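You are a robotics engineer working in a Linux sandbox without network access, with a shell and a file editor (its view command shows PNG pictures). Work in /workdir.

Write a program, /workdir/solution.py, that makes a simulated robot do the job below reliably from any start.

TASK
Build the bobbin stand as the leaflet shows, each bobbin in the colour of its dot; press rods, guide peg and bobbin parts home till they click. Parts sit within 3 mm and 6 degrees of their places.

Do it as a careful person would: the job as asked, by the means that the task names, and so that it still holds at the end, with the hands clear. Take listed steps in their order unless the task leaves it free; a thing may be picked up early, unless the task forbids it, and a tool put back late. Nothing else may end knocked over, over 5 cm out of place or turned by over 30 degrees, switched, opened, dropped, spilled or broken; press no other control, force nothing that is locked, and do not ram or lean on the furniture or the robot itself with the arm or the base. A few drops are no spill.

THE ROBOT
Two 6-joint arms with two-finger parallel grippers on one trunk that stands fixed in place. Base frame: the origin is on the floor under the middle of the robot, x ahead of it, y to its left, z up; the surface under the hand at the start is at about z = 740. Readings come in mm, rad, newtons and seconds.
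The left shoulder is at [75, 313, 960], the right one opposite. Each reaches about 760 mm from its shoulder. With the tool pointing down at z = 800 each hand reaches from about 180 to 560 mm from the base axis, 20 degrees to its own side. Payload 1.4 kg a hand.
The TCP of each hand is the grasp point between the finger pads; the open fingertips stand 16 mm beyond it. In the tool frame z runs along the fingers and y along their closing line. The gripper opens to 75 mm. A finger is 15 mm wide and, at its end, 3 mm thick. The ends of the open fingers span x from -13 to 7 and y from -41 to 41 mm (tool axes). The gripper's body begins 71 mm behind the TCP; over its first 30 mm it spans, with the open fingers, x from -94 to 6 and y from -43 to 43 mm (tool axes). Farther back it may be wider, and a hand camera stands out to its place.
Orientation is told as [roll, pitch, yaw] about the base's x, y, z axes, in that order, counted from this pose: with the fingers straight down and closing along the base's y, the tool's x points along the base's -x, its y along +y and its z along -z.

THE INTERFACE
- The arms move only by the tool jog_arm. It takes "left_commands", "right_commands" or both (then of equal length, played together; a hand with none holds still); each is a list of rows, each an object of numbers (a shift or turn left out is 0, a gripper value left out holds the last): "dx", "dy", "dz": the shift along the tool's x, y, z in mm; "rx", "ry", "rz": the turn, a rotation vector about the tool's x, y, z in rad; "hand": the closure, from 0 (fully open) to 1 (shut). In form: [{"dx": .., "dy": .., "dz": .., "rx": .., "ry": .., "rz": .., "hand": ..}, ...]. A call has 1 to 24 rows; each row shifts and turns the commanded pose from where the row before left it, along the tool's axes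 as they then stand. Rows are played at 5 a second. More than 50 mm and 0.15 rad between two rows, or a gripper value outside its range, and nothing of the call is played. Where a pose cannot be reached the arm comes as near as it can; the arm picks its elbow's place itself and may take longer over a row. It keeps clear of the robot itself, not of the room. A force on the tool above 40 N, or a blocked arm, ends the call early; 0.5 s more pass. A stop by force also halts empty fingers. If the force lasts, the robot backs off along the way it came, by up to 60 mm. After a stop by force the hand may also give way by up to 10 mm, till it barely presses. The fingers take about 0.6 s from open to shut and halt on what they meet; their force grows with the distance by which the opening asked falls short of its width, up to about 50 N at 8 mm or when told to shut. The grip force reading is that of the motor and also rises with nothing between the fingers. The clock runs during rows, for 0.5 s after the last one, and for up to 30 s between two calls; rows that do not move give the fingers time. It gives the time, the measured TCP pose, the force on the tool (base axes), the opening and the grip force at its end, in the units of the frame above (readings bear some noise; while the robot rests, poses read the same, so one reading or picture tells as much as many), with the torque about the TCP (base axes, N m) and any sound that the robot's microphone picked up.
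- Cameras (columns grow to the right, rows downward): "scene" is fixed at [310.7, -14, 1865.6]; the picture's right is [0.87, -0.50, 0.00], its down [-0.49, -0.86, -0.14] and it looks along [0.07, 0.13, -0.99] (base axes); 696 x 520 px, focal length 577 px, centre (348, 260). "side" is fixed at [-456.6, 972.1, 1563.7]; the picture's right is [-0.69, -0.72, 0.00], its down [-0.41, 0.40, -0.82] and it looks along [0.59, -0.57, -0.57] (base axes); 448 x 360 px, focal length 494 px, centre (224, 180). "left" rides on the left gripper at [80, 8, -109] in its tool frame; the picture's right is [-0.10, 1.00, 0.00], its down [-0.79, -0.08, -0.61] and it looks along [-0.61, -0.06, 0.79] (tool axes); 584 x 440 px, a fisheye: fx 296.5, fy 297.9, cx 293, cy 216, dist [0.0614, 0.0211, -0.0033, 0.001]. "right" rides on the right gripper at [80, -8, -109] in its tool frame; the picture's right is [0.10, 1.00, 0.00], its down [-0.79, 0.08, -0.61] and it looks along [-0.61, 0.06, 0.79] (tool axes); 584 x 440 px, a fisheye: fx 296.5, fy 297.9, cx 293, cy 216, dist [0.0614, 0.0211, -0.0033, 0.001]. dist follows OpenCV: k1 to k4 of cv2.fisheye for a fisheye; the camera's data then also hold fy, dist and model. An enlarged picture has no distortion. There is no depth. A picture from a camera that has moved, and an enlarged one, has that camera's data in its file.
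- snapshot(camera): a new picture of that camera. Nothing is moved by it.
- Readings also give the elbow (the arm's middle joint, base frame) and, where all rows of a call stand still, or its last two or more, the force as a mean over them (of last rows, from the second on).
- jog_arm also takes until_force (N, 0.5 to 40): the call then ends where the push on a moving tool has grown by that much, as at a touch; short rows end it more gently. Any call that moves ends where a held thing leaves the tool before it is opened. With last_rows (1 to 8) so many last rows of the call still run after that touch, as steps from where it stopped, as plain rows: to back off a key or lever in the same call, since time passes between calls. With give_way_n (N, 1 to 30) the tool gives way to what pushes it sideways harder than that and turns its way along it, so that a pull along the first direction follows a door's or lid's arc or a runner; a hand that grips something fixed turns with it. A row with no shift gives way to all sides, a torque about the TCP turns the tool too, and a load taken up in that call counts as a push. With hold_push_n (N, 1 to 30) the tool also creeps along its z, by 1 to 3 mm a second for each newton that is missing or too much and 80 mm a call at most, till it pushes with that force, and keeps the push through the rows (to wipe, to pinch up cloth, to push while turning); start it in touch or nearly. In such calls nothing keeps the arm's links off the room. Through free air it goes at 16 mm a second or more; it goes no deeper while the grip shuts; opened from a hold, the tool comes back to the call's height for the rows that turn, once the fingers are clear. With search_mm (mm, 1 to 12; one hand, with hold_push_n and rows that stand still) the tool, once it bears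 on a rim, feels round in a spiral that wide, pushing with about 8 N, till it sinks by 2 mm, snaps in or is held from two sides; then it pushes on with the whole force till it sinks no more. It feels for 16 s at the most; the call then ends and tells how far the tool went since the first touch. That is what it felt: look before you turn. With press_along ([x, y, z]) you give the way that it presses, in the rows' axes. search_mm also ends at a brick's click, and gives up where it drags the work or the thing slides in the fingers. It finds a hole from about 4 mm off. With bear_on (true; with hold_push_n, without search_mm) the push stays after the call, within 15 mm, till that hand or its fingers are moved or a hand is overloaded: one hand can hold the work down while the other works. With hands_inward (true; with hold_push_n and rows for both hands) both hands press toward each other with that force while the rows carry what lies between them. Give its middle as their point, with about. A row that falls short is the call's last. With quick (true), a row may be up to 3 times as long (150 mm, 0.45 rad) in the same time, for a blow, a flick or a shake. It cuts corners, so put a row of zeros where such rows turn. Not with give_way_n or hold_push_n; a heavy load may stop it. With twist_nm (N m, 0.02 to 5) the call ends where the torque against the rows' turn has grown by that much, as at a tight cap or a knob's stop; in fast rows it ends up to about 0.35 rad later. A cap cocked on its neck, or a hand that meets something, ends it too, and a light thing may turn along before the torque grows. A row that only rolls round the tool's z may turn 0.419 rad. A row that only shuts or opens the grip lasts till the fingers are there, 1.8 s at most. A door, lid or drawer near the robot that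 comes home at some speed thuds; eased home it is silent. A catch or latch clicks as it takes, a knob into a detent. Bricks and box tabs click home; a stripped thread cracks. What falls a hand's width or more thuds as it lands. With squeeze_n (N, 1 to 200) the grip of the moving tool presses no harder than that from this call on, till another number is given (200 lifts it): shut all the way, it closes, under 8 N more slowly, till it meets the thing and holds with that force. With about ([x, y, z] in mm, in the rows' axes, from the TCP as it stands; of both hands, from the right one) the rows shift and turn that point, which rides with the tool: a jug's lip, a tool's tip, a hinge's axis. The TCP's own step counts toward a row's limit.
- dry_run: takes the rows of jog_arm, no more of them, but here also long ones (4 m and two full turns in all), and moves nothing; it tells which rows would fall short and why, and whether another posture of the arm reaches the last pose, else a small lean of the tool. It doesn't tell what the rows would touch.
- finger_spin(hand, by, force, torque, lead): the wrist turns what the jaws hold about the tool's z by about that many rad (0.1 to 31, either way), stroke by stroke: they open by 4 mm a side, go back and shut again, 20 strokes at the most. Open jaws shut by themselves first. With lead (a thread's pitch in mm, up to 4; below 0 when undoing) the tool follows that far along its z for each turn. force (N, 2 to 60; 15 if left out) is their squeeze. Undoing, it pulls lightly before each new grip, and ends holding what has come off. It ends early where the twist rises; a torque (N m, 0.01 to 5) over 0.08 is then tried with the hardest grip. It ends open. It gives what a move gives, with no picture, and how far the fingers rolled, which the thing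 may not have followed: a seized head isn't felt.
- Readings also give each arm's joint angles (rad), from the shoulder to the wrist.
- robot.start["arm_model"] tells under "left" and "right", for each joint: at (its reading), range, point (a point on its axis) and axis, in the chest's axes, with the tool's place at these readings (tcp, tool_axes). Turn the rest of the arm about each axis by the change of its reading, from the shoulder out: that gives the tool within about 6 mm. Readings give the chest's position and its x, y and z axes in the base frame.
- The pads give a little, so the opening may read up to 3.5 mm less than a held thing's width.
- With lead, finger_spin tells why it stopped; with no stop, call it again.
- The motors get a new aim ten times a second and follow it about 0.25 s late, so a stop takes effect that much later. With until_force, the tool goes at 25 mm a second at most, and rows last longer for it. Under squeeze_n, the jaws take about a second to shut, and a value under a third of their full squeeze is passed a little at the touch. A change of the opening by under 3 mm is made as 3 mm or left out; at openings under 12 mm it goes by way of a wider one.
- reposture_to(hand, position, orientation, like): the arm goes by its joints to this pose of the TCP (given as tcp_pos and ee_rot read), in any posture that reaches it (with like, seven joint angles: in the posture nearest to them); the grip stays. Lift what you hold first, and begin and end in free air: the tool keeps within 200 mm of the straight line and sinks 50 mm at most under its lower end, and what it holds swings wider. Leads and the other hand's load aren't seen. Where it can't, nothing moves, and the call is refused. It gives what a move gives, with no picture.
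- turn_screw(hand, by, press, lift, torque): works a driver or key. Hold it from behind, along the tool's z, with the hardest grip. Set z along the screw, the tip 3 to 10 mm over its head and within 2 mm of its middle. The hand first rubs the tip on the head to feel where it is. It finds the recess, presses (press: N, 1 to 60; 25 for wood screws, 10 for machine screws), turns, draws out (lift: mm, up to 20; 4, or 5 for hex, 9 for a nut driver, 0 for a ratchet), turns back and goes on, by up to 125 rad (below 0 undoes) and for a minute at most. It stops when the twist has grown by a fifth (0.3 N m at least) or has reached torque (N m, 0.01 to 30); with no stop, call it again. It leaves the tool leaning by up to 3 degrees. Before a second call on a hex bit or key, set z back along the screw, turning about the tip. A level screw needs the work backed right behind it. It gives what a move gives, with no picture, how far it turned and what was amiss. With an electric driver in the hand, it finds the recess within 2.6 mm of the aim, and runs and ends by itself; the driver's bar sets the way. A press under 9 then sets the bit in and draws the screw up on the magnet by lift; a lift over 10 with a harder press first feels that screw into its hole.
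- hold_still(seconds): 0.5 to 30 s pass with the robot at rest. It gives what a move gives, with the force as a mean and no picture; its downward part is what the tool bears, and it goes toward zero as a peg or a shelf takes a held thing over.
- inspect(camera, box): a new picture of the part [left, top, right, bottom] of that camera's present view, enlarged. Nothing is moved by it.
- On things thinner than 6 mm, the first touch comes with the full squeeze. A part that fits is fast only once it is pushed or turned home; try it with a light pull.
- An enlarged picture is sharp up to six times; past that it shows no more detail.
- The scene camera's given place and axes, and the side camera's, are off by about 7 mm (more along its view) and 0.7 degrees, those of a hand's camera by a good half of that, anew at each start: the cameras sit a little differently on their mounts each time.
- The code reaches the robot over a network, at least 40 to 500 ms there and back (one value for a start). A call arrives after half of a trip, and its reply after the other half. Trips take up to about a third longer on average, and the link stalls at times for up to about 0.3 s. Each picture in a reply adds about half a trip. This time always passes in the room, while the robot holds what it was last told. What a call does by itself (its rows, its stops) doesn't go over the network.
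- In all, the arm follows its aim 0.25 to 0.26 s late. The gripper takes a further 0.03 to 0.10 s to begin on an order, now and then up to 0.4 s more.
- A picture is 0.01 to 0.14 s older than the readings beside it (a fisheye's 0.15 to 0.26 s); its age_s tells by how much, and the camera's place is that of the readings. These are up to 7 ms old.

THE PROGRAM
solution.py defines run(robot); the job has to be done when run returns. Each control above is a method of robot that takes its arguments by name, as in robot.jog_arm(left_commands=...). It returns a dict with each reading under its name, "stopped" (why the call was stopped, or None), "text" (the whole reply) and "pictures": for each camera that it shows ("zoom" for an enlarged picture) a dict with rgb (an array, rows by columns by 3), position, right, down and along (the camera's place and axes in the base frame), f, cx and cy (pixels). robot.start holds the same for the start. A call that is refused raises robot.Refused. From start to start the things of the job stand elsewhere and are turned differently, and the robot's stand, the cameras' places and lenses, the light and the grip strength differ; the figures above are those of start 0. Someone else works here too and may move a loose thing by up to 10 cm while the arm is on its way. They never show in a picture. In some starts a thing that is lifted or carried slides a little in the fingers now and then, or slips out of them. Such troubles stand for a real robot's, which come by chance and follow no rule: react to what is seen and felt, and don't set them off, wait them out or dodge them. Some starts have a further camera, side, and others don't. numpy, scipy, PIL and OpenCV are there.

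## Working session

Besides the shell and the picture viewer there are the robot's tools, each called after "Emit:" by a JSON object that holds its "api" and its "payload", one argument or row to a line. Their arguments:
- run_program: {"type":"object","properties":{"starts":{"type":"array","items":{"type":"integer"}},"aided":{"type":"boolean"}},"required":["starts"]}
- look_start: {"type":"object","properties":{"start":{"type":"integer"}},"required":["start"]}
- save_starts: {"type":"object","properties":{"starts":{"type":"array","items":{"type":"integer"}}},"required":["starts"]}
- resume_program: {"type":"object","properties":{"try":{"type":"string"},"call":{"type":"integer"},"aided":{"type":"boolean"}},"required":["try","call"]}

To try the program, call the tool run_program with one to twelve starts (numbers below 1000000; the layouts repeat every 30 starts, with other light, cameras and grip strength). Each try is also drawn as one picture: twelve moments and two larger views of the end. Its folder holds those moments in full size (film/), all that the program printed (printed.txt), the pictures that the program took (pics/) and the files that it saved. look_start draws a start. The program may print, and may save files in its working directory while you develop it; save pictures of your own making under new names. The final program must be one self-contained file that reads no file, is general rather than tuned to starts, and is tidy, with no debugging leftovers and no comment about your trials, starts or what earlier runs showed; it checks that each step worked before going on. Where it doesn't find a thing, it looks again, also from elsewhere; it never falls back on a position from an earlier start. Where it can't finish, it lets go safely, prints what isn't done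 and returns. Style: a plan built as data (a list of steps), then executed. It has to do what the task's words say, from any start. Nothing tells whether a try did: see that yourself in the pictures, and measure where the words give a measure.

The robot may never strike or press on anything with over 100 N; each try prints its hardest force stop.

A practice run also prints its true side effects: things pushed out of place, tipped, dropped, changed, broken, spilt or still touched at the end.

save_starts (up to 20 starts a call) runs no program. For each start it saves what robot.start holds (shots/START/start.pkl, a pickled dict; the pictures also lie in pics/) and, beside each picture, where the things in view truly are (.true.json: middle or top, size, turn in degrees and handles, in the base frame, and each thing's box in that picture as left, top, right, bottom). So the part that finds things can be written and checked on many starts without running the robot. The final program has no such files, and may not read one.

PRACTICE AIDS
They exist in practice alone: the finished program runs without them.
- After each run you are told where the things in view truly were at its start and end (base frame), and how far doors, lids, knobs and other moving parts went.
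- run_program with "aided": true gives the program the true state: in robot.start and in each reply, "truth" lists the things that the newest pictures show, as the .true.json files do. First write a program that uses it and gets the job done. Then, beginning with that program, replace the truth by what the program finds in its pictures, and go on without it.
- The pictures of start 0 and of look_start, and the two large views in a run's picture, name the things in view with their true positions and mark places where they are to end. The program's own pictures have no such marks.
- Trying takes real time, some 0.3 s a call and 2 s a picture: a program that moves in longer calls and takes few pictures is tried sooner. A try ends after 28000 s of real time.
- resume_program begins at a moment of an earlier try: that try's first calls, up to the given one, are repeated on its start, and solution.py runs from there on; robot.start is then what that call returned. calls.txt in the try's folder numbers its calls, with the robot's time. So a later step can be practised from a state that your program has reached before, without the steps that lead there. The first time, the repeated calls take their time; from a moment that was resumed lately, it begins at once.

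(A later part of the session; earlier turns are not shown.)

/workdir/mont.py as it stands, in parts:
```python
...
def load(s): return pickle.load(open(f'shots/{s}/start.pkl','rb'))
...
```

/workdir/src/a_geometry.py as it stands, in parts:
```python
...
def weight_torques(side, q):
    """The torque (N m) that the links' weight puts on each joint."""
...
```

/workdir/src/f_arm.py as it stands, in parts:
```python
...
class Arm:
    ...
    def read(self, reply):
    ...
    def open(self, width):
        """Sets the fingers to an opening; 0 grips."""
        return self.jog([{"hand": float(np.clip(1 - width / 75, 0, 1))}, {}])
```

```bash
cd /workdir && cat src/g_find.py src/h_plan.py; cat build.py dev/lib.py dev/trace.py dev/truth.py dev/sheet.py
```

```text
# ------------------------------------------------------------ finding things

COLOURS = ("orange", "teal", "purple")
CELL = 2.0
FIELD = np.array([[100.0, -650.0], [900.0, 820.0]])


def ramp(value, low, high):
    return np.clip((value - low) / (high - low), 0, 1)


def tones(view):
    """Logarithmic redness, blueness and brightness of each pixel."""
    r, g, b = np.log(cv2.GaussianBlur(view.rgb, (0, 0), 0.6) + 8).transpose(2, 0, 1)
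    return np.dstack([r - g, b - g, np.max([r, g, b], 0)])


def mat_tone(view):
    """The tones of the green table mat, which serve as this picture's white balance."""
    x, y = np.meshgrid(np.arange(260, 620, 5.0), np.arange(-400, 650, 5.0))
    pixels = view.project(np.stack([x, y, 0 * x + TABLE], -1))
    seen = view.sample(tones(view), pixels[view.shows(pixels)])
    seen = seen[seen[:, 2] > np.percentile(seen[:, 2], 70) - 0.6]
    return np.median(seen[np.argsort(seen[:, 0] + seen[:, 1])[:len(seen) // 3 + 1]], 0)


def materials(view, mat):
    """For each material, how much each pixel looks like it (0 to 1)."""
    red, blue, bright = (tones(view) - mat).transpose(2, 0, 1)
    grey = ramp(np.hypot(red - 0.07, blue - 0.07), 0.24, 0.14)
    return {"orange": ramp(red, 0.28, 0.42) * ramp(blue, -0.05, -0.18),
            "teal": ramp(red, -0.15, -0.35),
            "purple": ramp(blue, 0.18, 0.35) * ramp(red, 0.1, 0.25),
            "beech": ramp(red - blue, 0.12, 0.3) * ramp(blue, -0.02, -0.12) * ramp(red, 0.55, 0.4) * ramp(bright, -0.3, 0.1),
            "walnut": ramp(red, 0.08, 0.2) * ramp(np.abs(blue + 0.05), 0.3, 0.2),
            "white": grey * ramp(bright, 0.1, 0.6),
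            "lit": ramp(bright, -0.75, -0.55)}


class Survey:
    """Maps of the table from above, one for each material and height, merged from several views."""

    def __init__(self, views, covers=()):
        self.sources, self.maps = [], {}
        for view in views:
            looks = materials(view, view.mat)
            for body in covers:
                for _, corners in body.shape.pieces:
                    corners = apply(body.pose, corners)
                    if apply(inv(view.camera), corners)[:, 2].min() > 20:
                        cv2.fillConvexPoly(looks["lit"], cv2.convexHull(view.project(corners).astype(np.int32)), 0)
            self.sources.append((view, looks))
        self.grid = np.stack(np.meshgrid(*(np.arange(*span, CELL) for span in FIELD.T), indexing="ij"), -1)

    def map(self, material, height):
        if (material, height) not in self.maps:
            points = np.dstack([self.grid, np.full(self.grid.shape[:2], height)])
            total, weight = 0.0, 0.02
            for view, looks in self.sources:
                pixels, rays = view.project(points), points - view.camera[:3, 3]
                lit, value = view.sample(np.dstack([looks["lit"], looks[material]]), pixels).transpose(2, 0, 1)
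                distance = norm(rays, axis=-1)
                share = lit * view.shows(pixels) * np.minimum(view.focal[0] / distance, 1) * (rays[..., 2] / distance) ** 4
                total, weight = total + share * value, weight + share
            self.maps[material, height] = np.pad(np.float32(total / weight), 150)
        return self.maps[material, height]

    def search(self, template, yaws, region=FIELD, count=3):
        """The best places (score, x, y, yaw) of a template: rows of material, height, points, weight."""
        (x0, y0), (x1, y1) = ((np.clip(region, *FIELD) - FIELD[0]) / CELL).astype(int)
        scores = np.zeros((len(yaws), x1 - x0, y1 - y0), np.float32)
        for score, yaw in zip(scores, yaws):
            for material, height, points, weight in template:
                image = self.map(material, height)
                steps = np.rint(points @ rot(UP * yaw)[:2, :2].T / CELL).astype(int) + 150
                score += sum(image[x0 + i:x1 + i, y0 + j:y1 + j] for i, j in steps) * (weight / len(points))
        best, found = scores.max(0), []
        for _ in range(count):
            i, j = np.unravel_index(best.argmax(), best.shape)
            found.append((float(best[i, j]), *self.grid[x0 + i, y0 + j], yaws[scores[:, i, j].argmax()]))
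            cv2.circle(best, (int(j), int(i)), 12, -9, -1)
        return found


def ring(radius, at=(0, 0), n=16):
    return circle(0, radius, n)[0][:, :2] + at[:2]


def patch(x, y, nx, ny, at=(0, 0)):
    return np.array(list(itertools.product(np.linspace(-x, x, nx), np.linspace(-y, y, ny)))) + at


def border(x, y, nx, ny, at=(0, 0)):
    return np.r_[patch(x, y, nx, 2, at), patch(x, y, 2, ny + 2, at)[np.arange(2 * ny + 4) % (ny + 2) % (ny + 1) > 0]]


def degrees(*span):
    return np.radians(np.arange(*span))


PLANK_TEMPLATE = [("walnut", PLANK_TOP, border(128, 53, 10, 4), 0.5), ("walnut", PLANK_TOP, border(147, 72, 10, 4), -0.5)]
PLANK_TEMPLATE += [(colour, PLANK_TOP, ring(radius, dot, 6), weight) for colour, dot in zip(COLOURS, DOTS)
                   for radius, weight in ((4, 0.2), (16, -0.2))]
RIM_TEMPLATE = [("beech", 750.0, border(127.5, 167.5, 14, 16), 1.3), ("beech", 750.0, border(141, 181, 7, 8), -1)]
RACK_TEMPLATE = [("beech", 768.0, patch(86, 8, 12, 2, (0, 120)), 0.4)] + [(*row[:3], row[3] * 0.6) for row in RIM_TEMPLATE]
LEAFLET_TEMPLATE = [("white", TABLE + up * 0.866, patch(0, 200, 1, 12, (up / 2, 0)), weight)
                    for up, weight in ((8, 0.6), (60, 0.4))] + [("white", TABLE, patch(0, 200, 1, 12, (-15, 0)), -1)]


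# ------------------------------------------------------- grasps and stances

ROD_DEPTH, ROD_TOP = 24.0, 124.0
BACK_OFF, HOVER = 50.0, 30.0
Grasp = namedtuple("Grasp", "pose width merit")
Stance = namedtuple("Stance", "score tool opening")
Move = namedtuple("Move", "score arm grasp pick place target")


class Kind:
    """A sort of part: its shape, how it may be held, and the turns that leave it unchanged."""

    def __init__(self, name, shape, grasps, spins=36, two_ended=False):
        self.name, self.shape = name, shape
        self.height = shape.corners[:, 2].max()
        self.middle = UP * self.height / 2
        self.grasps = [g for g in grasps if PALM.gap(apply(g.pose, shape.skin), 9) > 5]
        turns = [flat(0, 0, 0, a) for a in np.arange(spins) * 2 * np.pi / spins]
        flipped = [pose(rot(EX * np.pi), 2 * self.middle) @ T for T in turns if two_ended]
        self.turns = np.array(turns + flipped)


def grasp(tilt, contact, at, width, merit):
    """The upright part's point at is held at the pads' point contact, the tool leaning by tilt degrees."""
    upright = pose(tool_pose((0, 0, 0), 0, np.radians(tilt))[:3, :3].T, contact)
    return Grasp(upright @ shift(*-np.asarray(at, float)), width, merit)


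def tip_drop(tilt, contact):
    """How far the fingertips reach below the contact point of a tool that leans by tilt degrees."""
    down = np.sin(np.radians(tilt)) * EX + np.cos(np.radians(tilt)) * UP
    return ((FINGER.corners - contact) @ down).max()


def boss_grasps(width):
    """Grasps of the boss on top of a disc, with the fingertips just above the disc."""
    contacts = [(tilt, np.array([3.5 if tilt > 25 else 1.0, 0, 13])) for tilt in (-35, -25, -15, 0, 15, 25, 35, 42, 49, 55, 62)]
    return [grasp(tilt, c, UP * (19 + tip_drop(tilt, c)), width, -(tilt / 70) ** 2) for tilt, c in contacts]


TILTS = (-60, -50, -40, -25, -10, 10, 25, 35, 45, 55, 62, 70)
ROD_KIND = Kind("rod", ROD, [grasp(t, (0, 0, 4), UP * h, 8, -h / 150 - ((t - 35) / 60) ** 2)
                             for t in TILTS for h in (60, 80, 105, 130)], two_ended=True)
CORE_KIND = Kind("core", CORE, [grasp(t, (0, 0, 6), UP * h, 33, -((t - 20) / 90) ** 2 - h / 100)
                                for t in TILTS for h in (35, 48)], two_ended=True)
PEG_KIND = Kind("peg", PEG, [grasp(t, c, UP * (h + tip_drop(t, c)), 18, merit) for t in TILTS
                             for c in (np.array([-4.0, 0, 8]) if t > 0 else np.array([1.0, 0, 11]),)
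                             for h, merit in ((15, 0), (43, -1))])
WHORL_KIND = Kind("whorl", WHORL, boss_grasps(15.6))
END_KIND = Kind("end", END, boss_grasps(24.4))
RAIL_KIND = Kind("rail", RAIL, [grasp(t, (1, 0, 8), (x, 0, 3 + tip_drop(t, (1, 0, 8))), 22, -(x / 70) ** 2 - (t / 70) ** 2)
                                for t in (-35, -20, 0, 15, 30, 45, 55) for x in range(-88, 89, 22)], spins=2)


def stance(arm, clutter, kind, at, hold, rise, beat=-np.inf):
    """The best way for an arm to hold a part that stands at the pose at and has to rise by rise."""
    tools = at @ kind.turns @ inv(hold.pose)
    tools = tools[np.abs(tools[:, 2, 1]) < 0.27]
    lifts = np.linspace(0, rise, int(rise / 25) + 2)
    paths = np.stack([shift(0, 0, up) @ tools for up in lifts] + [tools @ shift(0, 0, -BACK_OFF * k) for k in (0.5, 1)], 1)
    postures = arm.model.rough(paths, arm.q)
    room = leeway(postures).min(1)
    wring = np.nan_to_num((postures[:, 0, 4] - np.pi / 2) ** 2 + 0.3 * postures[:, 0, 5] ** 2)
    hopes = 6 * np.minimum(room - 0.35, 0) - 0.3 * wring - 8 * tools[:, 2, 1] ** 2
    best = None
    for i in np.argsort(-hopes):
        for spare, cost in ((24, 0), (9, 0.7)):
            if room[i] < 0.06 or hopes[i] - cost <= (best.score if best else beat):
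                break
            slack = 6.0
            for k, T in enumerate(paths[i]):
                if slack > 0:
                    width = hold.width + (0 if 0 < k < len(lifts) else spare)
                    slack = clutter.slack(arm.side, T, width, enough=slack)
            score = hopes[i] - cost - (1 - slack / 6) ** 2
            if slack > 0 and score > (best.score if best else beat):
                best = Stance(score, tools[i], hold.width + spare)
    return best


class Planner:
    """Finds how a part gets from where it lies to its seat, by way of resting places if need be."""

    def __init__(self, arms, clutter, kind):
        self.arms, self.clutter, self.kind = arms, clutter, kind
        self.holds = [(arm, hold) for hold in kind.grasps for arm in arms]

    def stances(self, at, rise, among):
        lowest = apply(at, self.kind.shape.corners)[:, 2].min()
        self.clutter.floor = TABLE if lowest < TRAY - 3 else TRAY
        found = {i: stance(self.holds[i][0], self.clutter, self.kind, at, self.holds[i][1], rise) for i in among}
        return {i: s for i, s in found.items() if s}

    def move(self, picks, places, target):
        moves = [Move(self.holds[i][1].merit + picks[i].score + places[i].score, *self.holds[i], picks[i], places[i], target)
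                 for i in picks.keys() & places.keys()]
        return max(moves, key=lambda m: m.score, default=None)

    def first_move(self, at, seat, rise, rests):
        """The first move on the best way to the seat, or None."""
        every = range(len(self.holds))
        picks, places = self.stances(at, 45, every), self.stances(seat, rise, every)
        best = self.move(picks, places, seat)
        for rest in rests:
            if best and best.score > -4.5:
                break
            there = self.stances(rest, 45, picks.keys() | places.keys())
            first, second = self.move(picks, there, rest), self.move(there, places, seat)
            if first and second and (not best or min(first.score, second.score) - 2 > best.score):
                best = first._replace(score=min(first.score, second.score) - 2)
        return best


def viewpoints(arm, target, distances, elevations, count=4000):
    """Tool poses within easy reach whose camera looks past the fingers at the target."""
    low, high = np.transpose([distances, np.radians(elevations), (-np.pi, np.pi), (0.08, 0.36), (-0.35, 0.35)])
    distance, elevation, azimuth, above, aside = np.random.default_rng(0).uniform(low, high, (count, 5)).T
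    sight = np.c_[np.cos(elevation) * np.cos(azimuth), np.cos(elevation) * np.sin(azimuth), -np.sin(elevation)]
    angles = np.c_[azimuth + aside, elevation + above - np.pi / 2]
    tools = np.tile(np.eye(4), (count, 1, 1))
    tools[:, :3, :3] = Rotation.from_euler("ZY", angles).as_matrix() @ FINGERS_DOWN
    tools[:, :3, 3] = target - sight * distance[:, None] - tools[:, :3, :3] @ arm.model.mount[:3, 3]
    easy = leeway(arm.model.rough(tools, arm.q)) > 0.2
    return tools[easy], sight[easy], distance[easy]


def in_sight(arm, T, points, bodies=()):
    """Which of the points the hand's camera sees with the tool at T."""
    camera = T @ arm.model.mount
    seen = arm.lens.shows(arm.lens.project(points, camera), 15)
    for body in (Body(gripper_shape(round(arm.width)), T), *bodies):
        if seen.any():
            seen &= ~body.hides(camera[:3, 3], points, 1.0)
    return seen
#!/usr/bin/env python3
"""build.py [final | dev files...]: concatenates src/ into solution.py"""
import glob, sys
text=''.join(open(f).read() for f in sorted(glob.glob('/workdir/src/[a-z]_*.py')))
if sys.argv[1:]==['final']:
    text=''.join(l for l in text.splitlines(True) if not l.rstrip().endswith('#dev'))
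else:
    text+='\n'+open('/workdir/dev/trace.py').read()+''.join('\n'+open(f).read() for f in sys.argv[1:])
compile(text,'solution.py','exec'); open('/workdir/solution.py','w').write(text); print(len(text.splitlines()),'lines')
import glob, pickle, time, sys, json
for f in sorted(glob.glob('/workdir/src/[a-y]_*.py')): exec(compile(open(f).read(),f,'exec'))
np.set_printoptions(precision=2, suppress=True, linewidth=170)
sys.path.insert(0,'/workdir/dev')
from sheet import sheet
def readT(r,n): return pose(Rotation.from_euler('xyz',r[n+'_ee_rot']).as_matrix()@FINGERS_DOWN,r[n+'_tcp_pos'])
def nominal(s):
    R=np.c_[[-0.0975*s,0.995,0],[-0.7866,-0.0771*s,-0.6127],[-0.6097,-0.0597*s,0.7904]]; return pose(orthogonal(R),[80,7.8*s,-109.3])
def draw(v,bodies,k=1,col=None,box=None):
    im=cv2.resize(np.clip(v.rgb[...,::-1],0,255).astype(np.uint8),None,fx=k,fy=k,interpolation=cv2.INTER_CUBIC)
    for i,b in enumerate(bodies):
        if not (b.shape.rings or b.shape.lines or b.shape.flanks): continue
        P,u,n,g=visible_edges(v,b,bodies)
        for p in u: cv2.circle(im,tuple(int(x*16) for x in (p+.5)*k-.5),10,col or [(0,255,0),(255,255,0),(0,255,255),(0,0,255)][i%4],-1,cv2.LINE_AA,4)
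    return im
def deg(v): return np.r_[v[:3],np.degrees(v[3:])]
def model(st,n):
    s,mt,e=pickle.load(open('/workdir/dev/models.pkl','rb'))[st,n]; m=ArmModel(s,mt); m.errors=e; return m
def toolOf(m,r,n): return m.tool(joints(m.side,readT(r,n)))
def fit_params(make,p,sig,groups,reaches=(6,4,3,2,2,2)):
    """groups: list of (pose, spread, [(view,arg,occluders)]) ; make(p,arg)->Shape. returns p, poses"""
    p=np.array(p,float); p0=p.copy(); sig=np.ones(len(p))*sig; Ts=[g[0].copy() for g in groups]; n=len(p)+6*len(groups); tot=np.zeros(n)
    W=np.zeros((n,n)); W[:len(p),:len(p)]=np.diag(1/sig**2)
    for i,g in enumerate(groups): W[len(p)+6*i:len(p)+6*i+6,len(p)+6*i:len(p)+6*i+6]=np.linalg.inv(g[1])
    for reach in reaches:
        JJ=[];SS=[]
        for i,g in enumerate(groups):
            T=Ts[i]
            for v,arg,occ in g[2]:
                eye=apply(inv(T),v.camera[:3,3]); step=np.clip(5*norm(eye)/v.focal[0],.5,6); S=make(p,arg); P,D=S.edges(eye,step)
                dP=[]
                for e in np.eye(len(p)):
                    for h in (1e-4,-1e-4):
                        P2=make(p+h*e,arg).edges(eye,step)[0]
                        if len(P2)==len(P): break
                    dP.append((P2-P)/h@T[:3,:3].T if len(P2)==len(P) else 0*P)
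                ok=~S.hides(eye,P,-.15); P=apply(T,P); D=D@T[:3,:3].T; u=v.project(P); ok&=v.shows(u)&(norm(np.cross(D,unit(P-v.camera[:3,3])),axis=1)>.15)
                for o in occ: ok&=~o.hides(v.camera[:3,3],P,.3)
                if not ok.any(): continue
                P,D,u=P[ok],D[ok],u[ok]; sl=np.stack([v.project(P+.01*e)-u for e in np.eye(3)],-1)/.01
                nn=unit(np.einsum('nij,nj->ni',sl,D))[:,::-1]*[1,-1]; G=np.einsum('ni,nij->nj',nn,sl)
                J=np.zeros((len(P),n)); J[:,:len(p)]=np.array([(d[ok]*G).sum(1) for d in dP]).T; J[:,len(p)+6*i:len(p)+6*i+6]=np.c_[G,np.cross(P-T[:3,3],G)]
                JJ.append(J); SS.append(v.contrast(u,nn,reach))
        J=np.vstack(JJ); pl,wt=edge_peaks(np.vstack(SS)); x=np.zeros(n); I=np.arange(len(J))
        for wd in np.geomspace(reach/1.5,max(reach/8,.4),8):
            like=wt/(1+((pl-(J@x)[:,None])/wd)**2)**2; k=like.argmax(1); w=.3*like[I,k]/wd**2; H=J.T@(J*w[:,None])+W; x=np.linalg.solve(H,J.T@(w*pl[I,k])-W@tot)
        tot+=x; p+=x[:len(p)]
        for i in range(len(Ts)): c=Ts[i][:3,3].copy(); Ts[i]=shift(*c)@twist(x[len(p)+6*i:][:6])@shift(*-c)@Ts[i]
    print('match',((np.abs(pl[I,k]-J@x)<1)&(wt[I,k]>.3)).mean().round(2),'p',p,'\n   sd',np.sqrt(np.diag(np.linalg.inv(H)))[:len(p)])
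    return p,Ts
import pickle, time
np.set_printoptions(precision=2, suppress=True, linewidth=170)
def deg(v): return np.r_[v[:3],np.degrees(v[3:])]
def trace(*a): print('   .',*[round(x,2) if isinstance(x,float) else x for x in a])
def draw(v,bodies,k=1,col=None,box=None):
    im=cv2.resize(np.clip(v.rgb[...,::-1],0,255).astype(np.uint8),None,fx=k,fy=k,interpolation=cv2.INTER_CUBIC)
    for i,b in enumerate(bodies):
        if b.spread is None or not (b.shape.rings or b.shape.lines or b.shape.flanks): continue
        P,u,n,g=visible_edges(v,b,bodies)
        for p in u: cv2.circle(im,tuple(int(x*16) for x in (p+.5)*k-.5),12,col or [(0,255,0),(255,255,0),(0,255,255),(0,0,255)][i%4],-1,cv2.LINE_AA,4)
    return im
SHOT=[0]
def show(tag,views,bodies):
    SHOT[0]+=1; ims=[draw(v,bodies) for v in views]; H=max(i.shape[0] for i in ims)
    cv2.imwrite(f'v{SHOT[0]:03d}_{tag.replace(" ","_")}.jpg',np.hstack([np.pad(i,((0,H-i.shape[0]),(0,0),(0,0))) for i in ims]),[1,88])
def true_pose(t):
    n=t['name']; c=np.array(t['centre']); y=np.radians(t['yaw'])
    if 'plank' in n: return flat(*c[:2],770,y)
    if 'tray' in n: return flat(*c[:2],740,y)
    return flat(*c,y)@pose(rot(-EX*np.radians(t['tilt'])))@shift(0,0,-t['size'][2]/2)
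def true_kind(n):
    return None if 'tray' in n or 'plank' in n else next(k for k in (ROD_KIND,CORE_KIND,PEG_KIND,WHORL_KIND,END_KIND,RAIL_KIND) if n.endswith(k.name))
import json, pickle, numpy as np
def things(s):
    import glob
    T={}
    for f in glob.glob(f'shots/{s}/pics/000_*.true.json'):
        for t in json.load(open(f))['things']: T[(t['name'],tuple(t['centre']))]=t
    return list(T.values())
if __name__=='__main__':
  for s in range(20):
    T=things(s); P=[t for t in T if 'plank' in t['name']][0]; a=np.radians(P['yaw']); R=np.array([[np.cos(a),-np.sin(a)],[np.sin(a),np.cos(a)]])
    H=np.array([[-88,16],[0,16],[88,16],[44,-40]])@R.T+P['centre'][:2]
    d=lambda p,s: np.linalg.norm(np.atleast_2d(p)[:,:2]-[60,300*s],axis=1).astype(int).tolist()
    g=lambda n: np.array([t['centre'] for t in T if n in t['name']])
    print(s,'holes R',d(H,-1),'L',d(H,1),'| R: rod',d(g('rod'),-1),'peg',d(g('peg'),-1),'core',d([t['centre'] for t in T if t['name'].endswith('core')],-1),'rail',d(g('rail'),-1),'| L: whorl',d(g('whorl'),1),'end',d([t['centre'] for t in T if t['name'].endswith('end')],1))
import sys, cv2, numpy as np, glob
def sheet(ims,out,cols=3,w=None,labels=None):
    w=w or 1500//cols
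    T=[]
    for i,im in enumerate(ims):
        h=int(im.shape[0]*w/im.shape[1]); t=cv2.resize(im,(w,h),interpolation=cv2.INTER_AREA if w<im.shape[1] else cv2.INTER_CUBIC)
        if labels: cv2.putText(t,str(labels[i]),(4,16),0,0.5,(0,255,255),1,cv2.LINE_AA)
        T.append(t)
    rows=[]
    for i in range(0,len(T),cols):
        r=T[i:i+cols]; H=max(t.shape[0] for t in r)
        r=[np.pad(t,((0,H-t.shape[0]),(0,0),(0,0))) for t in r]+[np.zeros((H,w,3),np.uint8)]*(cols-len(r))
        rows.append(np.hstack(r))
    cv2.imwrite(out,np.vstack(rows))
if __name__=='__main__':
    fs=sys.argv[3:]
    sheet([cv2.imread(f) for f in fs],sys.argv[1],int(sys.argv[2]),labels=[f.split('/')[-1][:-4] for f in fs])
```

```bash
cd /workdir && cat dev/t18.py dev/t19.py dev/t17.py; cat solution.py | tail -30; ls shots/0 shots/0/pics; cat shots/0/pics/*scene*.true.json | head -60
```

```text
exec(open('dev/lib.py').read())
from truth import things
def TT(c): return {
 'whorl':([(c,762.,ring(24),.7),(c,762.,ring(14),.3),(c,762.,ring(37),-.8),('white',774.,ring(8.5,n=8),-.7)],[0]),
 'end':([(c,762.,ring(24),.6),(c,762.,ring(37),-.8),('white',774.,ring(8.5,n=8),.5)],[0]),
 'core':([(c,763.,np.r_[patch(22,11,5,3),patch(31,6,2,2)],1),(c,763.,border(41,23,6,3),-1)],degrees(0,180,7.5)),
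 'core^':([(c,805.,ring(12.5),1),(c,805.,ring(26),-1)],[0])}
O={'peg':([('white',755.,np.r_[patch(4,5,2,2,(-11,0)),patch(3,5,2,2,(23,0)),patch(6,2,3,2,(6,0))],2.2),('white',755.,border(31,15,7,2,(5,0)),-2.2)],degrees(0,360,10)),
 'rail':([('beech',764.,patch(101,7,14,2),1),('beech',764.,patch(95,20,10,2),-.6),('beech',764.,patch(113,5,2,2),-.4)],degrees(0,180,2)),
 'plank':(PLANK_TEMPLATE,degrees(0,360,4)),'end tray':(RIM_TEMPLATE,degrees(-114,-65,1.5)),'core tray':(RACK_TEMPLATE,degrees(-114,-65,1.5)),'leaflet':(LEAFLET_TEMPLATE,degrees(-21,22,3))}
ims=[]
for s in map(int,sys.argv[1:]):
    S=pickle.load(open(f'shots/{s}/start.pkl','rb')); v=View(S['pictures']['scene']); v.mat=mat_tone(v); sv=Survey([v]); T=things(s); t=time.time(); out=[]
    J=dict(O); [J.update({f'{c} bobbin {k}':x for k,x in TT(c).items()}) for c in COLOURS]
    for n,(tp,yaws) in J.items():
        reg=np.array({'plank':[[250,-150],[620,250]],'end tray':[[250,250],[550,600]],'core tray':[[250,-400],[550,-80]],'leaflet':[[560,-200],[880,350]]}.get(n,FIELD))
        f=sv.search(tp,yaws,reg,2); tr=[x for x in T if n.strip('^') in x['name'] and not(n.endswith('end') and 'tray' in x['name'])]
        e=norm(np.array(f[0][1:3])-tr[0]['centre'][:2]) if tr else -1
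        out.append(f"{n[0]+n[-4:]} {f[0][0]:.2f}/{f[1][0]:.2f}"+(f" **{e:.0f}**" if e>25 else ''))
    print(s,round(time.time()-t),' | '.join(out))
    ims.append(np.hstack([(255*np.dstack([sv.map(m,762.) for m in ms]))[150:-150,150:-150][::-1,::-1].astype(np.uint8) for ms in (('purple','teal','orange'),('white','beech','walnut'))]))
sheet(ims,'pics/a.png',2,980)
exec(open('dev/lib.py').read()); exec(open('dev/trace.py').read())
from truth import things
class A:
    def __init__(s,n): s.name=n; s.side=SIDES[n]; s.model=ArmModel(s.side,nominal(s.side)); s.q=np.array([0,.5,1.5,.5,1.57,0])
arms=[A(n) for n in SIDES]
def tilt(T): return round(np.degrees(np.arctan2(-T[2,0],-T[2,2])))
for s in map(int,sys.argv[1:]):
    T=things(s); B={}; parts=[]
    for t in T:
        k=true_kind(t['name']); b=Body(k.shape if k else PLANK if 'plank' in t['name'] else CORE_TRAY if 'core' in t['name'] else DISC_TRAY,true_pose(t)); b.kind=k; b.name=t['name']
        parts.append(b)
    plank=[b for b in parts if b.shape is PLANK][0]; parts.append(Body(STAND,np.eye(4))); out=[]; t0=time.time()
    steps=[(PEG_KIND,'',PEG_HOLE-12*UP,12)]+[(ROD_KIND,'',h-24*UP,24) for h in sorted(ROD_HOLES,key=lambda h:-norm(apply(plank.pose,h)-column(-1)))]
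    for k,z,r in((WHORL_KIND,0,124),(CORE_KIND,18,106),(END_KIND,78,46)): steps+=[(k,c,h+z*UP,r) for c,h in zip(COLOURS,ROD_HOLES)]
    steps.append((RAIL_KIND,'',np.array([0,16,112]),12)); done=[]
    for k,c,p,r in steps:
        bs=[b for b in parts if getattr(b,'kind',0) is k and c in b.name and b not in done]
        if not bs: out.append('?'); continue
        b=min(bs,key=lambda b:-b.pose[1,3]); seat=plank.pose@shift(*p)
        cl=Clutter(np.vstack([apply(o.pose,o.shape.skin) for o in parts if o is not b]),-480); P=Planner(arms,cl,k); ev=range(len(P.holds))
        pk,pl=P.stances(b.pose,45,ev),P.stances(seat,r+HOVER,ev); m=P.move(pk,pl,seat)
        out.append(f"{k.name} "+(f"{m.arm.name[0]}{tilt(m.pick.tool)}>{tilt(m.place.tool)} {m.score:.1f}" if m else f"NONE({len(pk)},{len(pl)})")); b.pose=seat; done.append(b)
    print(s,round(time.time()-t0),'|'.join(out),flush=True)
exec(open('dev/lib.py').read())
import json
from truth import things
D={}
for s in range(20):
    S=pickle.load(open(f'shots/{s}/start.pkl','rb')); v=View(S['pictures']['scene']); T=json.load(open(f'shots/{s}/pics/000_scene.true.json'))['things']
    L=np.log(cv2.GaussianBlur(v.rgb,(0,0),.6)+8); F=np.dstack([L[...,0]-L[...,1],L[...,2]-L[...,1],L.max(-1)])
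    # offset of the picture from the truth boxes
    off=np.median([np.array([(t['box'][0]+t['box'][2])/2,(t['box'][1]+t['box'][3])/2])-v.project(np.array(t['centre'])) for t in T if 'box' in t and ('whorl' in t['name'] or 'end' in t['name'][-4:])],0)-.5
    X,Y=np.meshgrid(np.arange(260,620,5.),np.arange(-400,650,5.)); u=v.project(np.stack([X,Y,0*X+740],-1)); G=v.sample(F,u)[v.shows(u)]
    ref=np.median(G,0); g=G[np.argsort(G[:,0]+G[:,1])[:len(G)//2]]; ref=np.median(g,0); D.setdefault('ref',[]).append(ref[None])
    def add(k,P): u=v.project(P)+off; D.setdefault(k,[]).append(np.median(v.sample(F,u),0)[None]-ref) if v.shows(u).all() else 0
    for t in T:
        if 'box' not in t: continue
        n=t['name']; c=np.array(t['centre']); R=flat(*c,np.radians(t['yaw']))
        if 'whorl' in n or n.endswith('end'): add(n.split()[0],circle(c+[0,0,4],22,12)[0])
        if n.endswith('end'): add('hub',circle(c+[0,0,15],9,12)[0])
        if n.endswith('core'): add(n.split()[0]+' core',circle(c+[0,0,12],5,12)[0])
        if 'peg' in n: add('peg',circle(c+[0,0,5],2,12)[0])
        if 'rail' in n: add('rail',apply(R,[[x,0,10] for x in range(-90,91,10)]))
        if 'tray' in n: add('tray',apply(R,[[x,y,-4] for x in range(-100,101,20) for y in range(-140,141,20)]))
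        if 'plank' in n:
            add('plank',apply(R,[[x,y,15] for x in range(-120,121,10) for y in (-15,40)])); add('mat',apply(R,[[x,y,-15] for x in range(-120,121,10) for y in (-90,90)]))
            for d,k in zip(DOTS,('orange','teal','purple')): add(k+' dot',apply(R,circle(d+[0,0,15],3,6)[0]))
for k,a in D.items(): a=np.vstack(a); print(k.ljust(12),len(a),*[np.percentile(a[:,i],[0,10,50,90,100]) for i in range(3)])
        return r
    def show(s,tag=''):
        print(tag,s.r['time'],s.T[:3,3],np.array(s.r[s.name+'_ee_rot']),'F',s.F,'w',s.w,s.r[s.name+'_finger_force'],s.r['stopped'],s.r.get('sound',''))
def project(c,P):
    X=(np.asarray(P,float)-c['position'])@np.c_[c['right'],c['down'],c['along']]
    if 'dist' in c:
        r=np.hypot(X[...,0],X[...,1]); t=np.arctan2(r,X[...,2]); k=c['dist']; t2=t*t
        td=t*(1+t2*(k[0]+t2*(k[1]+t2*(k[2]+t2*k[3]))))/np.maximum(r,1e-9)
        return np.stack([c['cx']+c['f']*td*X[...,0],c['cy']+c['fy']*td*X[...,1]],-1)
    return np.stack([c['cx']+c['f']*X[...,0]/X[...,2],c['cy']+c['f']*X[...,1]/X[...,2]],-1)
def run(robot):
    A={n:Arm(robot,n) for n in ('left','right')}; log=[]; rng=np.random.default_rng(2)
    cmd={n:a.T.copy() for n,a in A.items()}
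    def go(qs,still):
        rows={}
        for n in range(1,99):
            for k,a in A.items():
                q0=ik(a.s,cmd[k]); rows[k]=a.rows([fk(a.s,q0+(qs[k]-q0)*i/n) for i in range(1,n+1)],cmd[k])
            if all(np.linalg.norm([r['dx'],r['dy'],r['dz']])<45 and np.linalg.norm([r['rx'],r['ry'],r['rz']])<0.14 for R in rows.values() for r in R): break
        r=robot.jog_arm(left_commands=rows['left']+[{}]*still,right_commands=rows['right']+[{}]*still)
        for k,a in A.items():
            a.take(r); cmd[k]=fk(a.s,qs[k]); log.append((k,still,qs[k].copy(),ik(a.s,a.T),a.F,r['stopped'],[x for x in r if 'reach' in x]))
    for p,t in (([330,260,950],0.),([520,200,930],.6),([560,180,930],1.1),([400,200,950],-.1)):
        base={k:ik(a.s,tool([p[0],p[1]*a.s,p[2]],-.2*a.s,t)) for k,a in A.items()}
        go(base,2); go(base,1)
        for i in range(10):
            amp=.03 if i<6 else .008
            qs={k:base[k]+rng.choice([-1,1],6)*amp*rng.uniform(.3,1,6) for k in A}; go(qs,i%2)
            if i<2: go(qs,1)
    pickle.dump(log,open('log.pkl','wb'))
shots/0:
pics
start.pkl

shots/0/pics:
000_left.json
000_left.png
000_left.true.json
000_right.json
000_right.png
000_right.true.json
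000_scene.json
000_scene.png
000_scene.true.json
000_side.json
000_side.png
000_side.true.json
{"time_s": 0.0, "things": [{"name": "bobbin stand plank", "centre": [374.0, 146.0, 755.0], "size": [270.0, 120.0, 30.0], "yaw": -52.0, "tilt": 0, "foot_top_z": [740.0, 770.0], "box": [262, 205, 414, 311]}, {"name": "orange bobbin whorl", "centre": [218.0, 581.0, 760.0], "size": [60.0, 60.0, 28.0], "yaw": -97.0, "tilt": 0, "foot_top_z": [746.0, 774.0], "box": [150, 101, 177, 129]}, {"name": "teal bobbin whorl", "centre": [452.0, 365.0, 760.0], "size": [60.0, 60.0, 28.0], "yaw": 131.0, "tilt": 0, "foot_top_z": [746.0, 774.0], "box": [303, 132, 333, 162]}, {"name": "purple bobbin whorl", "centre": [293.0, 523.0, 760.0], "size": [60.0, 60.0, 28.0], "yaw": 179.0, "tilt": 0, "foot_top_z": [746.0, 774.0], "box": [196, 106, 226, 135]}, {"name": "beech top rail", "centre": [327.0, -198.0, 756.0], "size": [210.0, 22.0, 20.0], "yaw": -79.0, "tilt": 0, "foot_top_z": [746.0, 766.0], "box": [400, 417, 451, 477]}, {"name": "white guide peg", "centre": [246.0, -190.0, 755.0], "size": [18.0, 18.0, 60.0], "yaw": -118.0, "tilt": 90, "foot_top_z": [745.0, 765.0]}, {"name": "steel bobbin rod", "centre": [452.0, -105.0, 820.0], "size": [8.0, 8.0, 148.0], "yaw": -93.0, "tilt": 0, "foot_top_z": [746.0, 894.0], "box": [438, 349, 454, 354]}, {"name": "orange bobbin core", "centre": [209.0, -136.0, 763.0], "size": [33.0, 33.0, 70.0], "yaw": -130.0, "tilt": 90, "foot_top_z": [739.0, 786.0], "box": [318, 421, 338, 441]}, {"name": "orange bobbin end", "centre": [374.0, 483.0, 761.0], "size": [60.0, 60.0, 30.0], "yaw": -168.0, "tilt": 0, "foot_top_z": [746.0, 776.0], "box": [240, 103, 270, 132]}, {"name": "steel bobbin rod", "centre": [450.0, -155.0, 820.0], "size": [8.0, 8.0, 148.0], "yaw": -93.0, "tilt": 0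, "foot_top_z": [746.0, 894.0], "box": [451, 373, 468, 381]}, {"name": "teal bobbin core", "centre": [395.0, -145.0, 763.0], "size": [33.0, 33.0, 70.0], "yaw": -146.0, "tilt": 90, "foot_top_z": [740.0, 785.0], "box": [412, 371, 445, 399]}, {"name": "teal bobbin end", "centre": [417.0, 582.0, 761.0], "size": [60.0, 60.0, 30.0], "yaw": -177.0, "tilt": 0, "foot_top_z": [746.0, 776.0], "box": [236, 53, 266, 82]}, {"name": "steel bobbin rod", "centre": [447.0, -205.0, 820.0], "size": [8.0, 8.0, 148.0], "yaw": -93.0, "tilt": 0, "foot_top_z": [746.0, 894.0], "box": [464, 397, 483, 408]}, {"name": "purple bobbin core", "centre": [235.0, -80.0, 763.0], "size": [33.0, 33.0, 70.0], "yaw": -91.0, "tilt": 90, "foot_top_z": [744.0, 781.0], "box": [315, 388, 342, 413]}, {"name": "purple bobbin end", "centre": [343.0, 375.0, 761.0], "size": [60.0, 60.0, 30.0], "yaw": -180.0, "tilt": 0, "foot_top_z": [746.0, 776.0], "box": [253, 154, 283, 184]}, {"name": "bobbin end tray", "centre": [348.0, 483.0, 748.0], "size": [260.0, 340.0, 17.0], "yaw": -97.0, "tilt": 0, "foot_top_z": [740.0, 757.0], "box": [145, 39, 347, 216]}]}
```

View /workdir/start0/pics/000_scene.png

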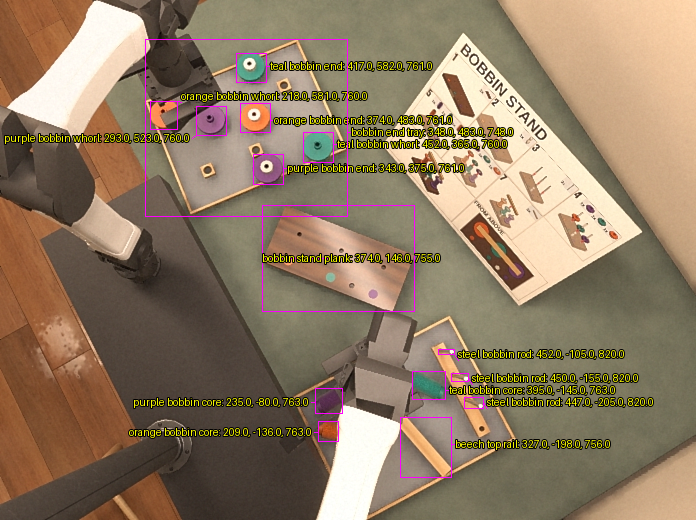

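```bash
cd /workdir && ls runs/002_start0 runs/002_start0/pics runs/003_start0/pics pics; cat runs/002_start0/calls.txt | head -30
```

```text
pics:
a.png
b.png
m_0.png
m_12.png
m_18.png
m_6.png

runs/002_start0:
calls.txt
film
film.png
pics
printed.txt
solution.py

runs/002_start0/pics:
000_left.json
000_left.png
000_right.json
000_right.png
000_scene.json
000_scene.png
000_side.json
000_side.png
001_zoom.json
001_zoom.png
002_zoom.json
002_zoom.png
003_zoom.json
003_zoom.png
004_zoom.json
004_zoom.png
005_zoom.json
005_zoom.png
006_zoom.json
006_zoom.png
007_zoom.json
007_zoom.png

runs/003_start0/pics:
000_left.json
000_left.png
000_right.json
000_right.png
000_scene.json
000_scene.png
000_side.json
000_side.png
065_right.json
065_right.png
066_zoom.json
066_zoom.png
1 0.1 s inspect
2 0.2 s inspect
3 0.3 s inspect
4 0.5 s inspect
5 0.6 s inspect
6 0.7 s inspect
7 0.8 s inspect
```

```bash
cd /workdir && python3 dev/sheet.py pics/a.png 4 runs/002_start0/pics/00[1-7]_zoom.png
```

```text
(no output)
```

View /workdir/pics/a.png

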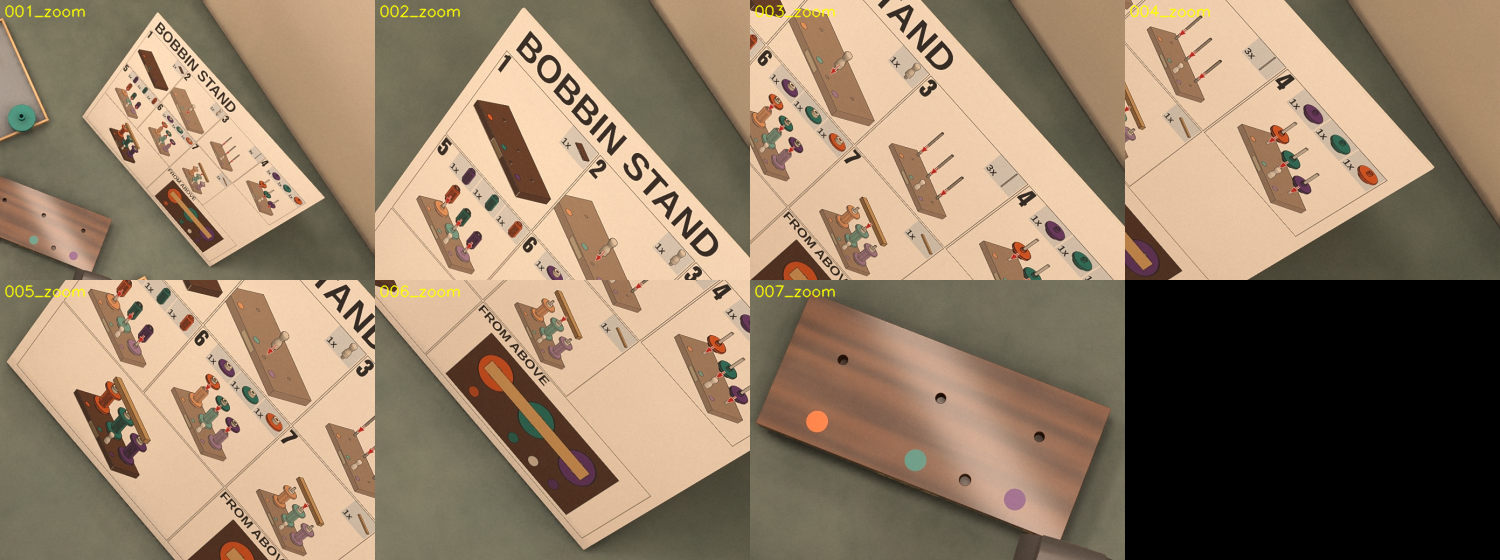

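```bash
cd /workdir && cat > dev/t20.py <<'E'
exec(open('dev/lib.py').read())
for st in (1,4,9,10):
    L=pickle.load(open(f'runs/007_start{st}/log.pkl','rb'))
    for n in SIDES:
        R=[l for l in L if l[0]==n]; s=SIDES[n]
        C=np.array([l[2] for l in R]); M=np.array([l[3] for l in R]); W=np.array([weight_torques(s,q) for q in M])
        lag=(C-M)*1000; d=np.sign(np.r_[np.zeros((1,6)),np.diff(C,axis=0)]); big=np.abs(np.r_[np.zeros((1,6)),np.diff(C,axis=0)])>.012
        out=[]
        for j in range(6):
            A=np.c_[d[:,j],W[:,j],np.ones(len(C))][big[:,j]]; x=np.linalg.lstsq(A,lag[big[:,j],j],rcond=None)[0]; out.append(f'band {x[0]:.1f} sag {x[1]:.1f} c {x[2]:.1f} sd {np.std(lag[big[:,j],j]-A@x):.1f}')
        print(st,n,' | '.join(out))
print(W.min(0),W.max(0))
E
python3 dev/t20.py; sed -n 1,40p runs/007_start1/printed.txt; python3 - <<'E'
import pickle
S=pickle.load(open('/workdir/shots/3/start.pkl','rb')); print([k for k in S]); print(S['text'][:1500])
for s in range(20):
    S=pickle.load(open(f'/workdir/shots/{s}/start.pkl','rb')); print(s,S['left_tcp_pos'],S['right_tcp_pos'],S['chest position'],list(S['pictures']))
E
```

```text
1 left band 1.3 sag 0.0 c -0.5 sd 1.4 | band 5.7 sag -0.5 c 4.3 sd 3.5 | band 2.5 sag 3.9 c -21.7 sd 3.0 | band 3.5 sag 1.8 c 0.1 sd 3.2 | band 1.3 sag 16.5 c -0.7 sd 1.9 | band 3.1 sag -259.4 c -0.2 sd 1.9
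1 right band 1.9 sag 0.0 c -0.2 sd 2.0 | band 5.9 sag -0.8 c 7.5 sd 2.7 | band 2.4 sag -3.7 c 18.8 sd 2.8 | band 1.1 sag 0.4 c 1.3 sd 3.0 | band 2.4 sag -12.5 c -0.9 sd 2.7 | band 1.6 sag -512.8 c -0.5 sd 2.0
4 left band 1.8 sag 0.0 c -0.9 sd 2.6 | band 3.8 sag 0.1 c -3.4 sd 3.3 | band 1.6 sag -4.1 c 21.4 sd 6.4 | band 2.1 sag 4.2 c -0.2 sd 5.1 | band 2.6 sag 8.1 c -1.8 sd 2.1 | band 2.5 sag 100.9 c 0.1 sd 2.7
4 right band 3.3 sag 0.0 c 0.2 sd 3.1 | band 4.8 sag -1.5 c 11.8 sd 6.6 | band 3.0 sag -14.8 c 81.9 sd 6.1 | band 2.6 sag -0.0 c -0.4 sd 5.9 | band 3.0 sag 46.7 c 0.1 sd 3.1 | band 2.5 sag -35.9 c 0.5 sd 3.5
9 left band 2.2 sag 0.0 c -1.3 sd 1.9 | band 5.6 sag -1.2 c 9.3 sd 3.1 | band 2.5 sag -1.3 c 9.8 sd 5.1 | band 2.2 sag 1.7 c -2.8 sd 3.7 | band 3.6 sag -9.4 c -1.5 sd 3.0 | band 3.0 sag 1015.2 c 0.0 sd 2.7
9 right band 1.6 sag 0.0 c -0.7 sd 2.1 | band 5.6 sag -1.2 c 13.2 sd 2.7 | band 3.7 sag 3.9 c -25.3 sd 5.5 | band 1.8 sag -1.1 c 2.3 sd 5.5 | band 3.1 sag 59.7 c 0.2 sd 2.1 | band 3.0 sag -137.4 c -0.8 sd 2.1
10 left band 2.3 sag 0.0 c 0.1 sd 1.5 | band 5.3 sag 1.0 c -7.3 sd 2.9 | band 3.5 sag 3.1 c -18.2 sd 4.9 | band 2.4 sag -2.0 c -0.5 sd 4.5 | band 3.3 sag -130.8 c 0.7 sd 2.0 | band 2.5 sag -645.0 c 0.1 sd 2.0
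10 right band 1.9 sag 0.0 c -1.3 sd 1.8 | band 6.2 sag -0.7 c 6.9 sd 3.1 | band 2.2 sag -7.5 c 36.1 sd 4.4 | band 3.3 sag 4.5 c -0.4 sd 4.1 | band 2.9 sag -11.8 c -0.6 sd 3.0 | band 2.8 sag -463.4 c -1.3 sd 2.5
[ 0.    6.33  4.76 -0.32 -0.02 -0.  ] [0.   9.72 5.88 1.35 0.02 0.  ]
['stopped', 'text', 'time', 'left_tcp_pos', 'left_ee_rot', 'left_ft_force', 'left_wrist_torque', 'left_grip_width', 'left_finger_force', 'left_joint angles', 'left_elbow', 'right_tcp_pos', 'right_ee_rot', 'right_ft_force', 'right_wrist_torque', 'right_grip_width', 'right_finger_force', 'right_joint angles', 'right_elbow', 'chest position', 'chest axes', 'pictures', 'arm_model']
time: 0.0
left_tcp_pos: [320.0, 95.8, 969.7]
left_ee_rot: [0.001, -0.003, -0.002]
left_ft_force: [-0.5, 0.5, 0.0]
left_wrist_torque: [0.02, 0.02, 0.0]
left_grip_width: 74.9
left_finger_force: 0.1
left_joint angles: [0.593, 0.363, 0.0, 1.435, 1.342, 1.574, 0.592]
left_elbow: [153.9, 236.2, 1207.1]
right_tcp_pos: [323.8, -225.9, 969.3]
right_ee_rot: [0.005, -0.002, -0.002]
right_ft_force: [0.6, 0.5, -0.5]
right_wrist_torque: [0.0, 0.0, 0.0]
right_grip_width: 74.9
right_finger_force: 0.0
right_joint angles: [0.234, 0.168, 0.0, 1.686, 1.286, 1.566, 0.236]
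right_elbow: [121.9, -285.2, 1220.1]
chest position: [0.0, -0.1, 960.1]
chest axes: [[1.0, 0.0, 0.0], [0.0, 1.0, 0.0], [0.0, 0.0, 1.0]]
0 [235.8, 489.6, 968.7] [264.2, -69.0, 969.2] [0.1, 0.1, 960.2] ['scene', 'right', 'left', 'side']
1 [276.8, 441.0, 966.5] [325.7, -223.2, 1009.2] [0.1, -0.0, 960.0] ['scene', 'right', 'left', 'side']
2 [249.4, 476.5, 968.6] [274.3, -450.0, 968.5] [-0.1, -0.0, 960.0] ['scene', 'right', 'left', 'side']
3 [320.0, 95.8, 969.7] [323.8, -225.9, 969.3] [0.0, -0.1, 960.1] ['scene', 'right', 'left', 'side']
4 [271.2, 447.3, 968.4] [251.8, -477.2, 1012.1] [0.1, -0.1, 960.1] ['scene', 'right', 'left', 'side']
5 [302.4, 139.6, 1018.1] [266.8, -458.3, 966.9] [-0.0, -0.1, 959.9] ['scene', 'right', 'left', 'side']
6 [252.6, 477.6, 968.1] [269.7, -448.6, 966.6] [-0.0, 0.1, 960.0] ['scene', 'right', 'left', 'side']
7 [305.2, 133.2, 968.7] [252.3, -477.0, 1000.2] [0.0, -0.0, 960.1] ['scene', 'right', 'left', 'side']
8 [320.9, 94.9, 969.7] [313.3, -114.5, 969.0] [-0.1, 0.0, 960.0] ['scene', 'right', 'left', 'side']
9 [313.4, 114.4, 991.3] [238.9, -486.5, 1001.9] [0.1, 0.1, 960.0] ['scene', 'right', 'left', 'side']
10 [312.4, 114.7, 969.4] [250.2, -475.9, 967.9] [-0.0, -0.0, 959.9] ['scene', 'right', 'left', 'side']
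11 [244.1, 483.7, 1000.6] [263.7, -68.5, 1016.8] [-0.0, 0.0, 960.0] ['scene', 'right', 'left', 'side']
12 [307.5, 125.3, 969.0] [266.6, -455.6, 966.5] [0.1, -0.0, 960.0] ['scene', 'right', 'left', 'side']
13 [300.4, 147.1, 969.5] [268.2, -455.5, 966.7] [-0.0, 0.0, 960.0] ['scene', 'right', 'left', 'side']
14 [260.7, 467.0, 967.3] [313.8, -114.6, 969.2] [-0.0, -0.0, 960.1] ['scene', 'right', 'left', 'side']
15 [277.1, 444.2, 967.6] [245.1, -481.6, 967.8] [-0.2, 0.1, 960.0] ['scene', 'right', 'left', 'side']
16 [295.7, 154.7, 969.3] [270.2, -454.2, 987.4] [-0.1, -0.0, 960.0] ['scene', 'right', 'left', 'side']
17 [272.6, 20.4, 969.6] [209.4, -514.5, 968.3] [-0.1, 0.0, 960.0] ['scene', 'right', 'left', 'side']
18 [263.5, 68.8, 969.5] [333.9, -298.8, 999.9] [-0.1, -0.0, 959.9] ['scene', 'right', 'left', 'side']
19 [260.7, 462.5, 967.3] [301.0, -142.1, 1004.0] [0.2, -0.1, 959.9] ['scene', 'right', 'left', 'side']
```

```bash
cd /workdir && python3 dev/sheet.py pics/a.png 4 shots/{0,1,2,4,5,11,15,17}/pics/000_side.png shots/{1,4,15,19}/pics/000_left.png
```

```text
(no output)
```

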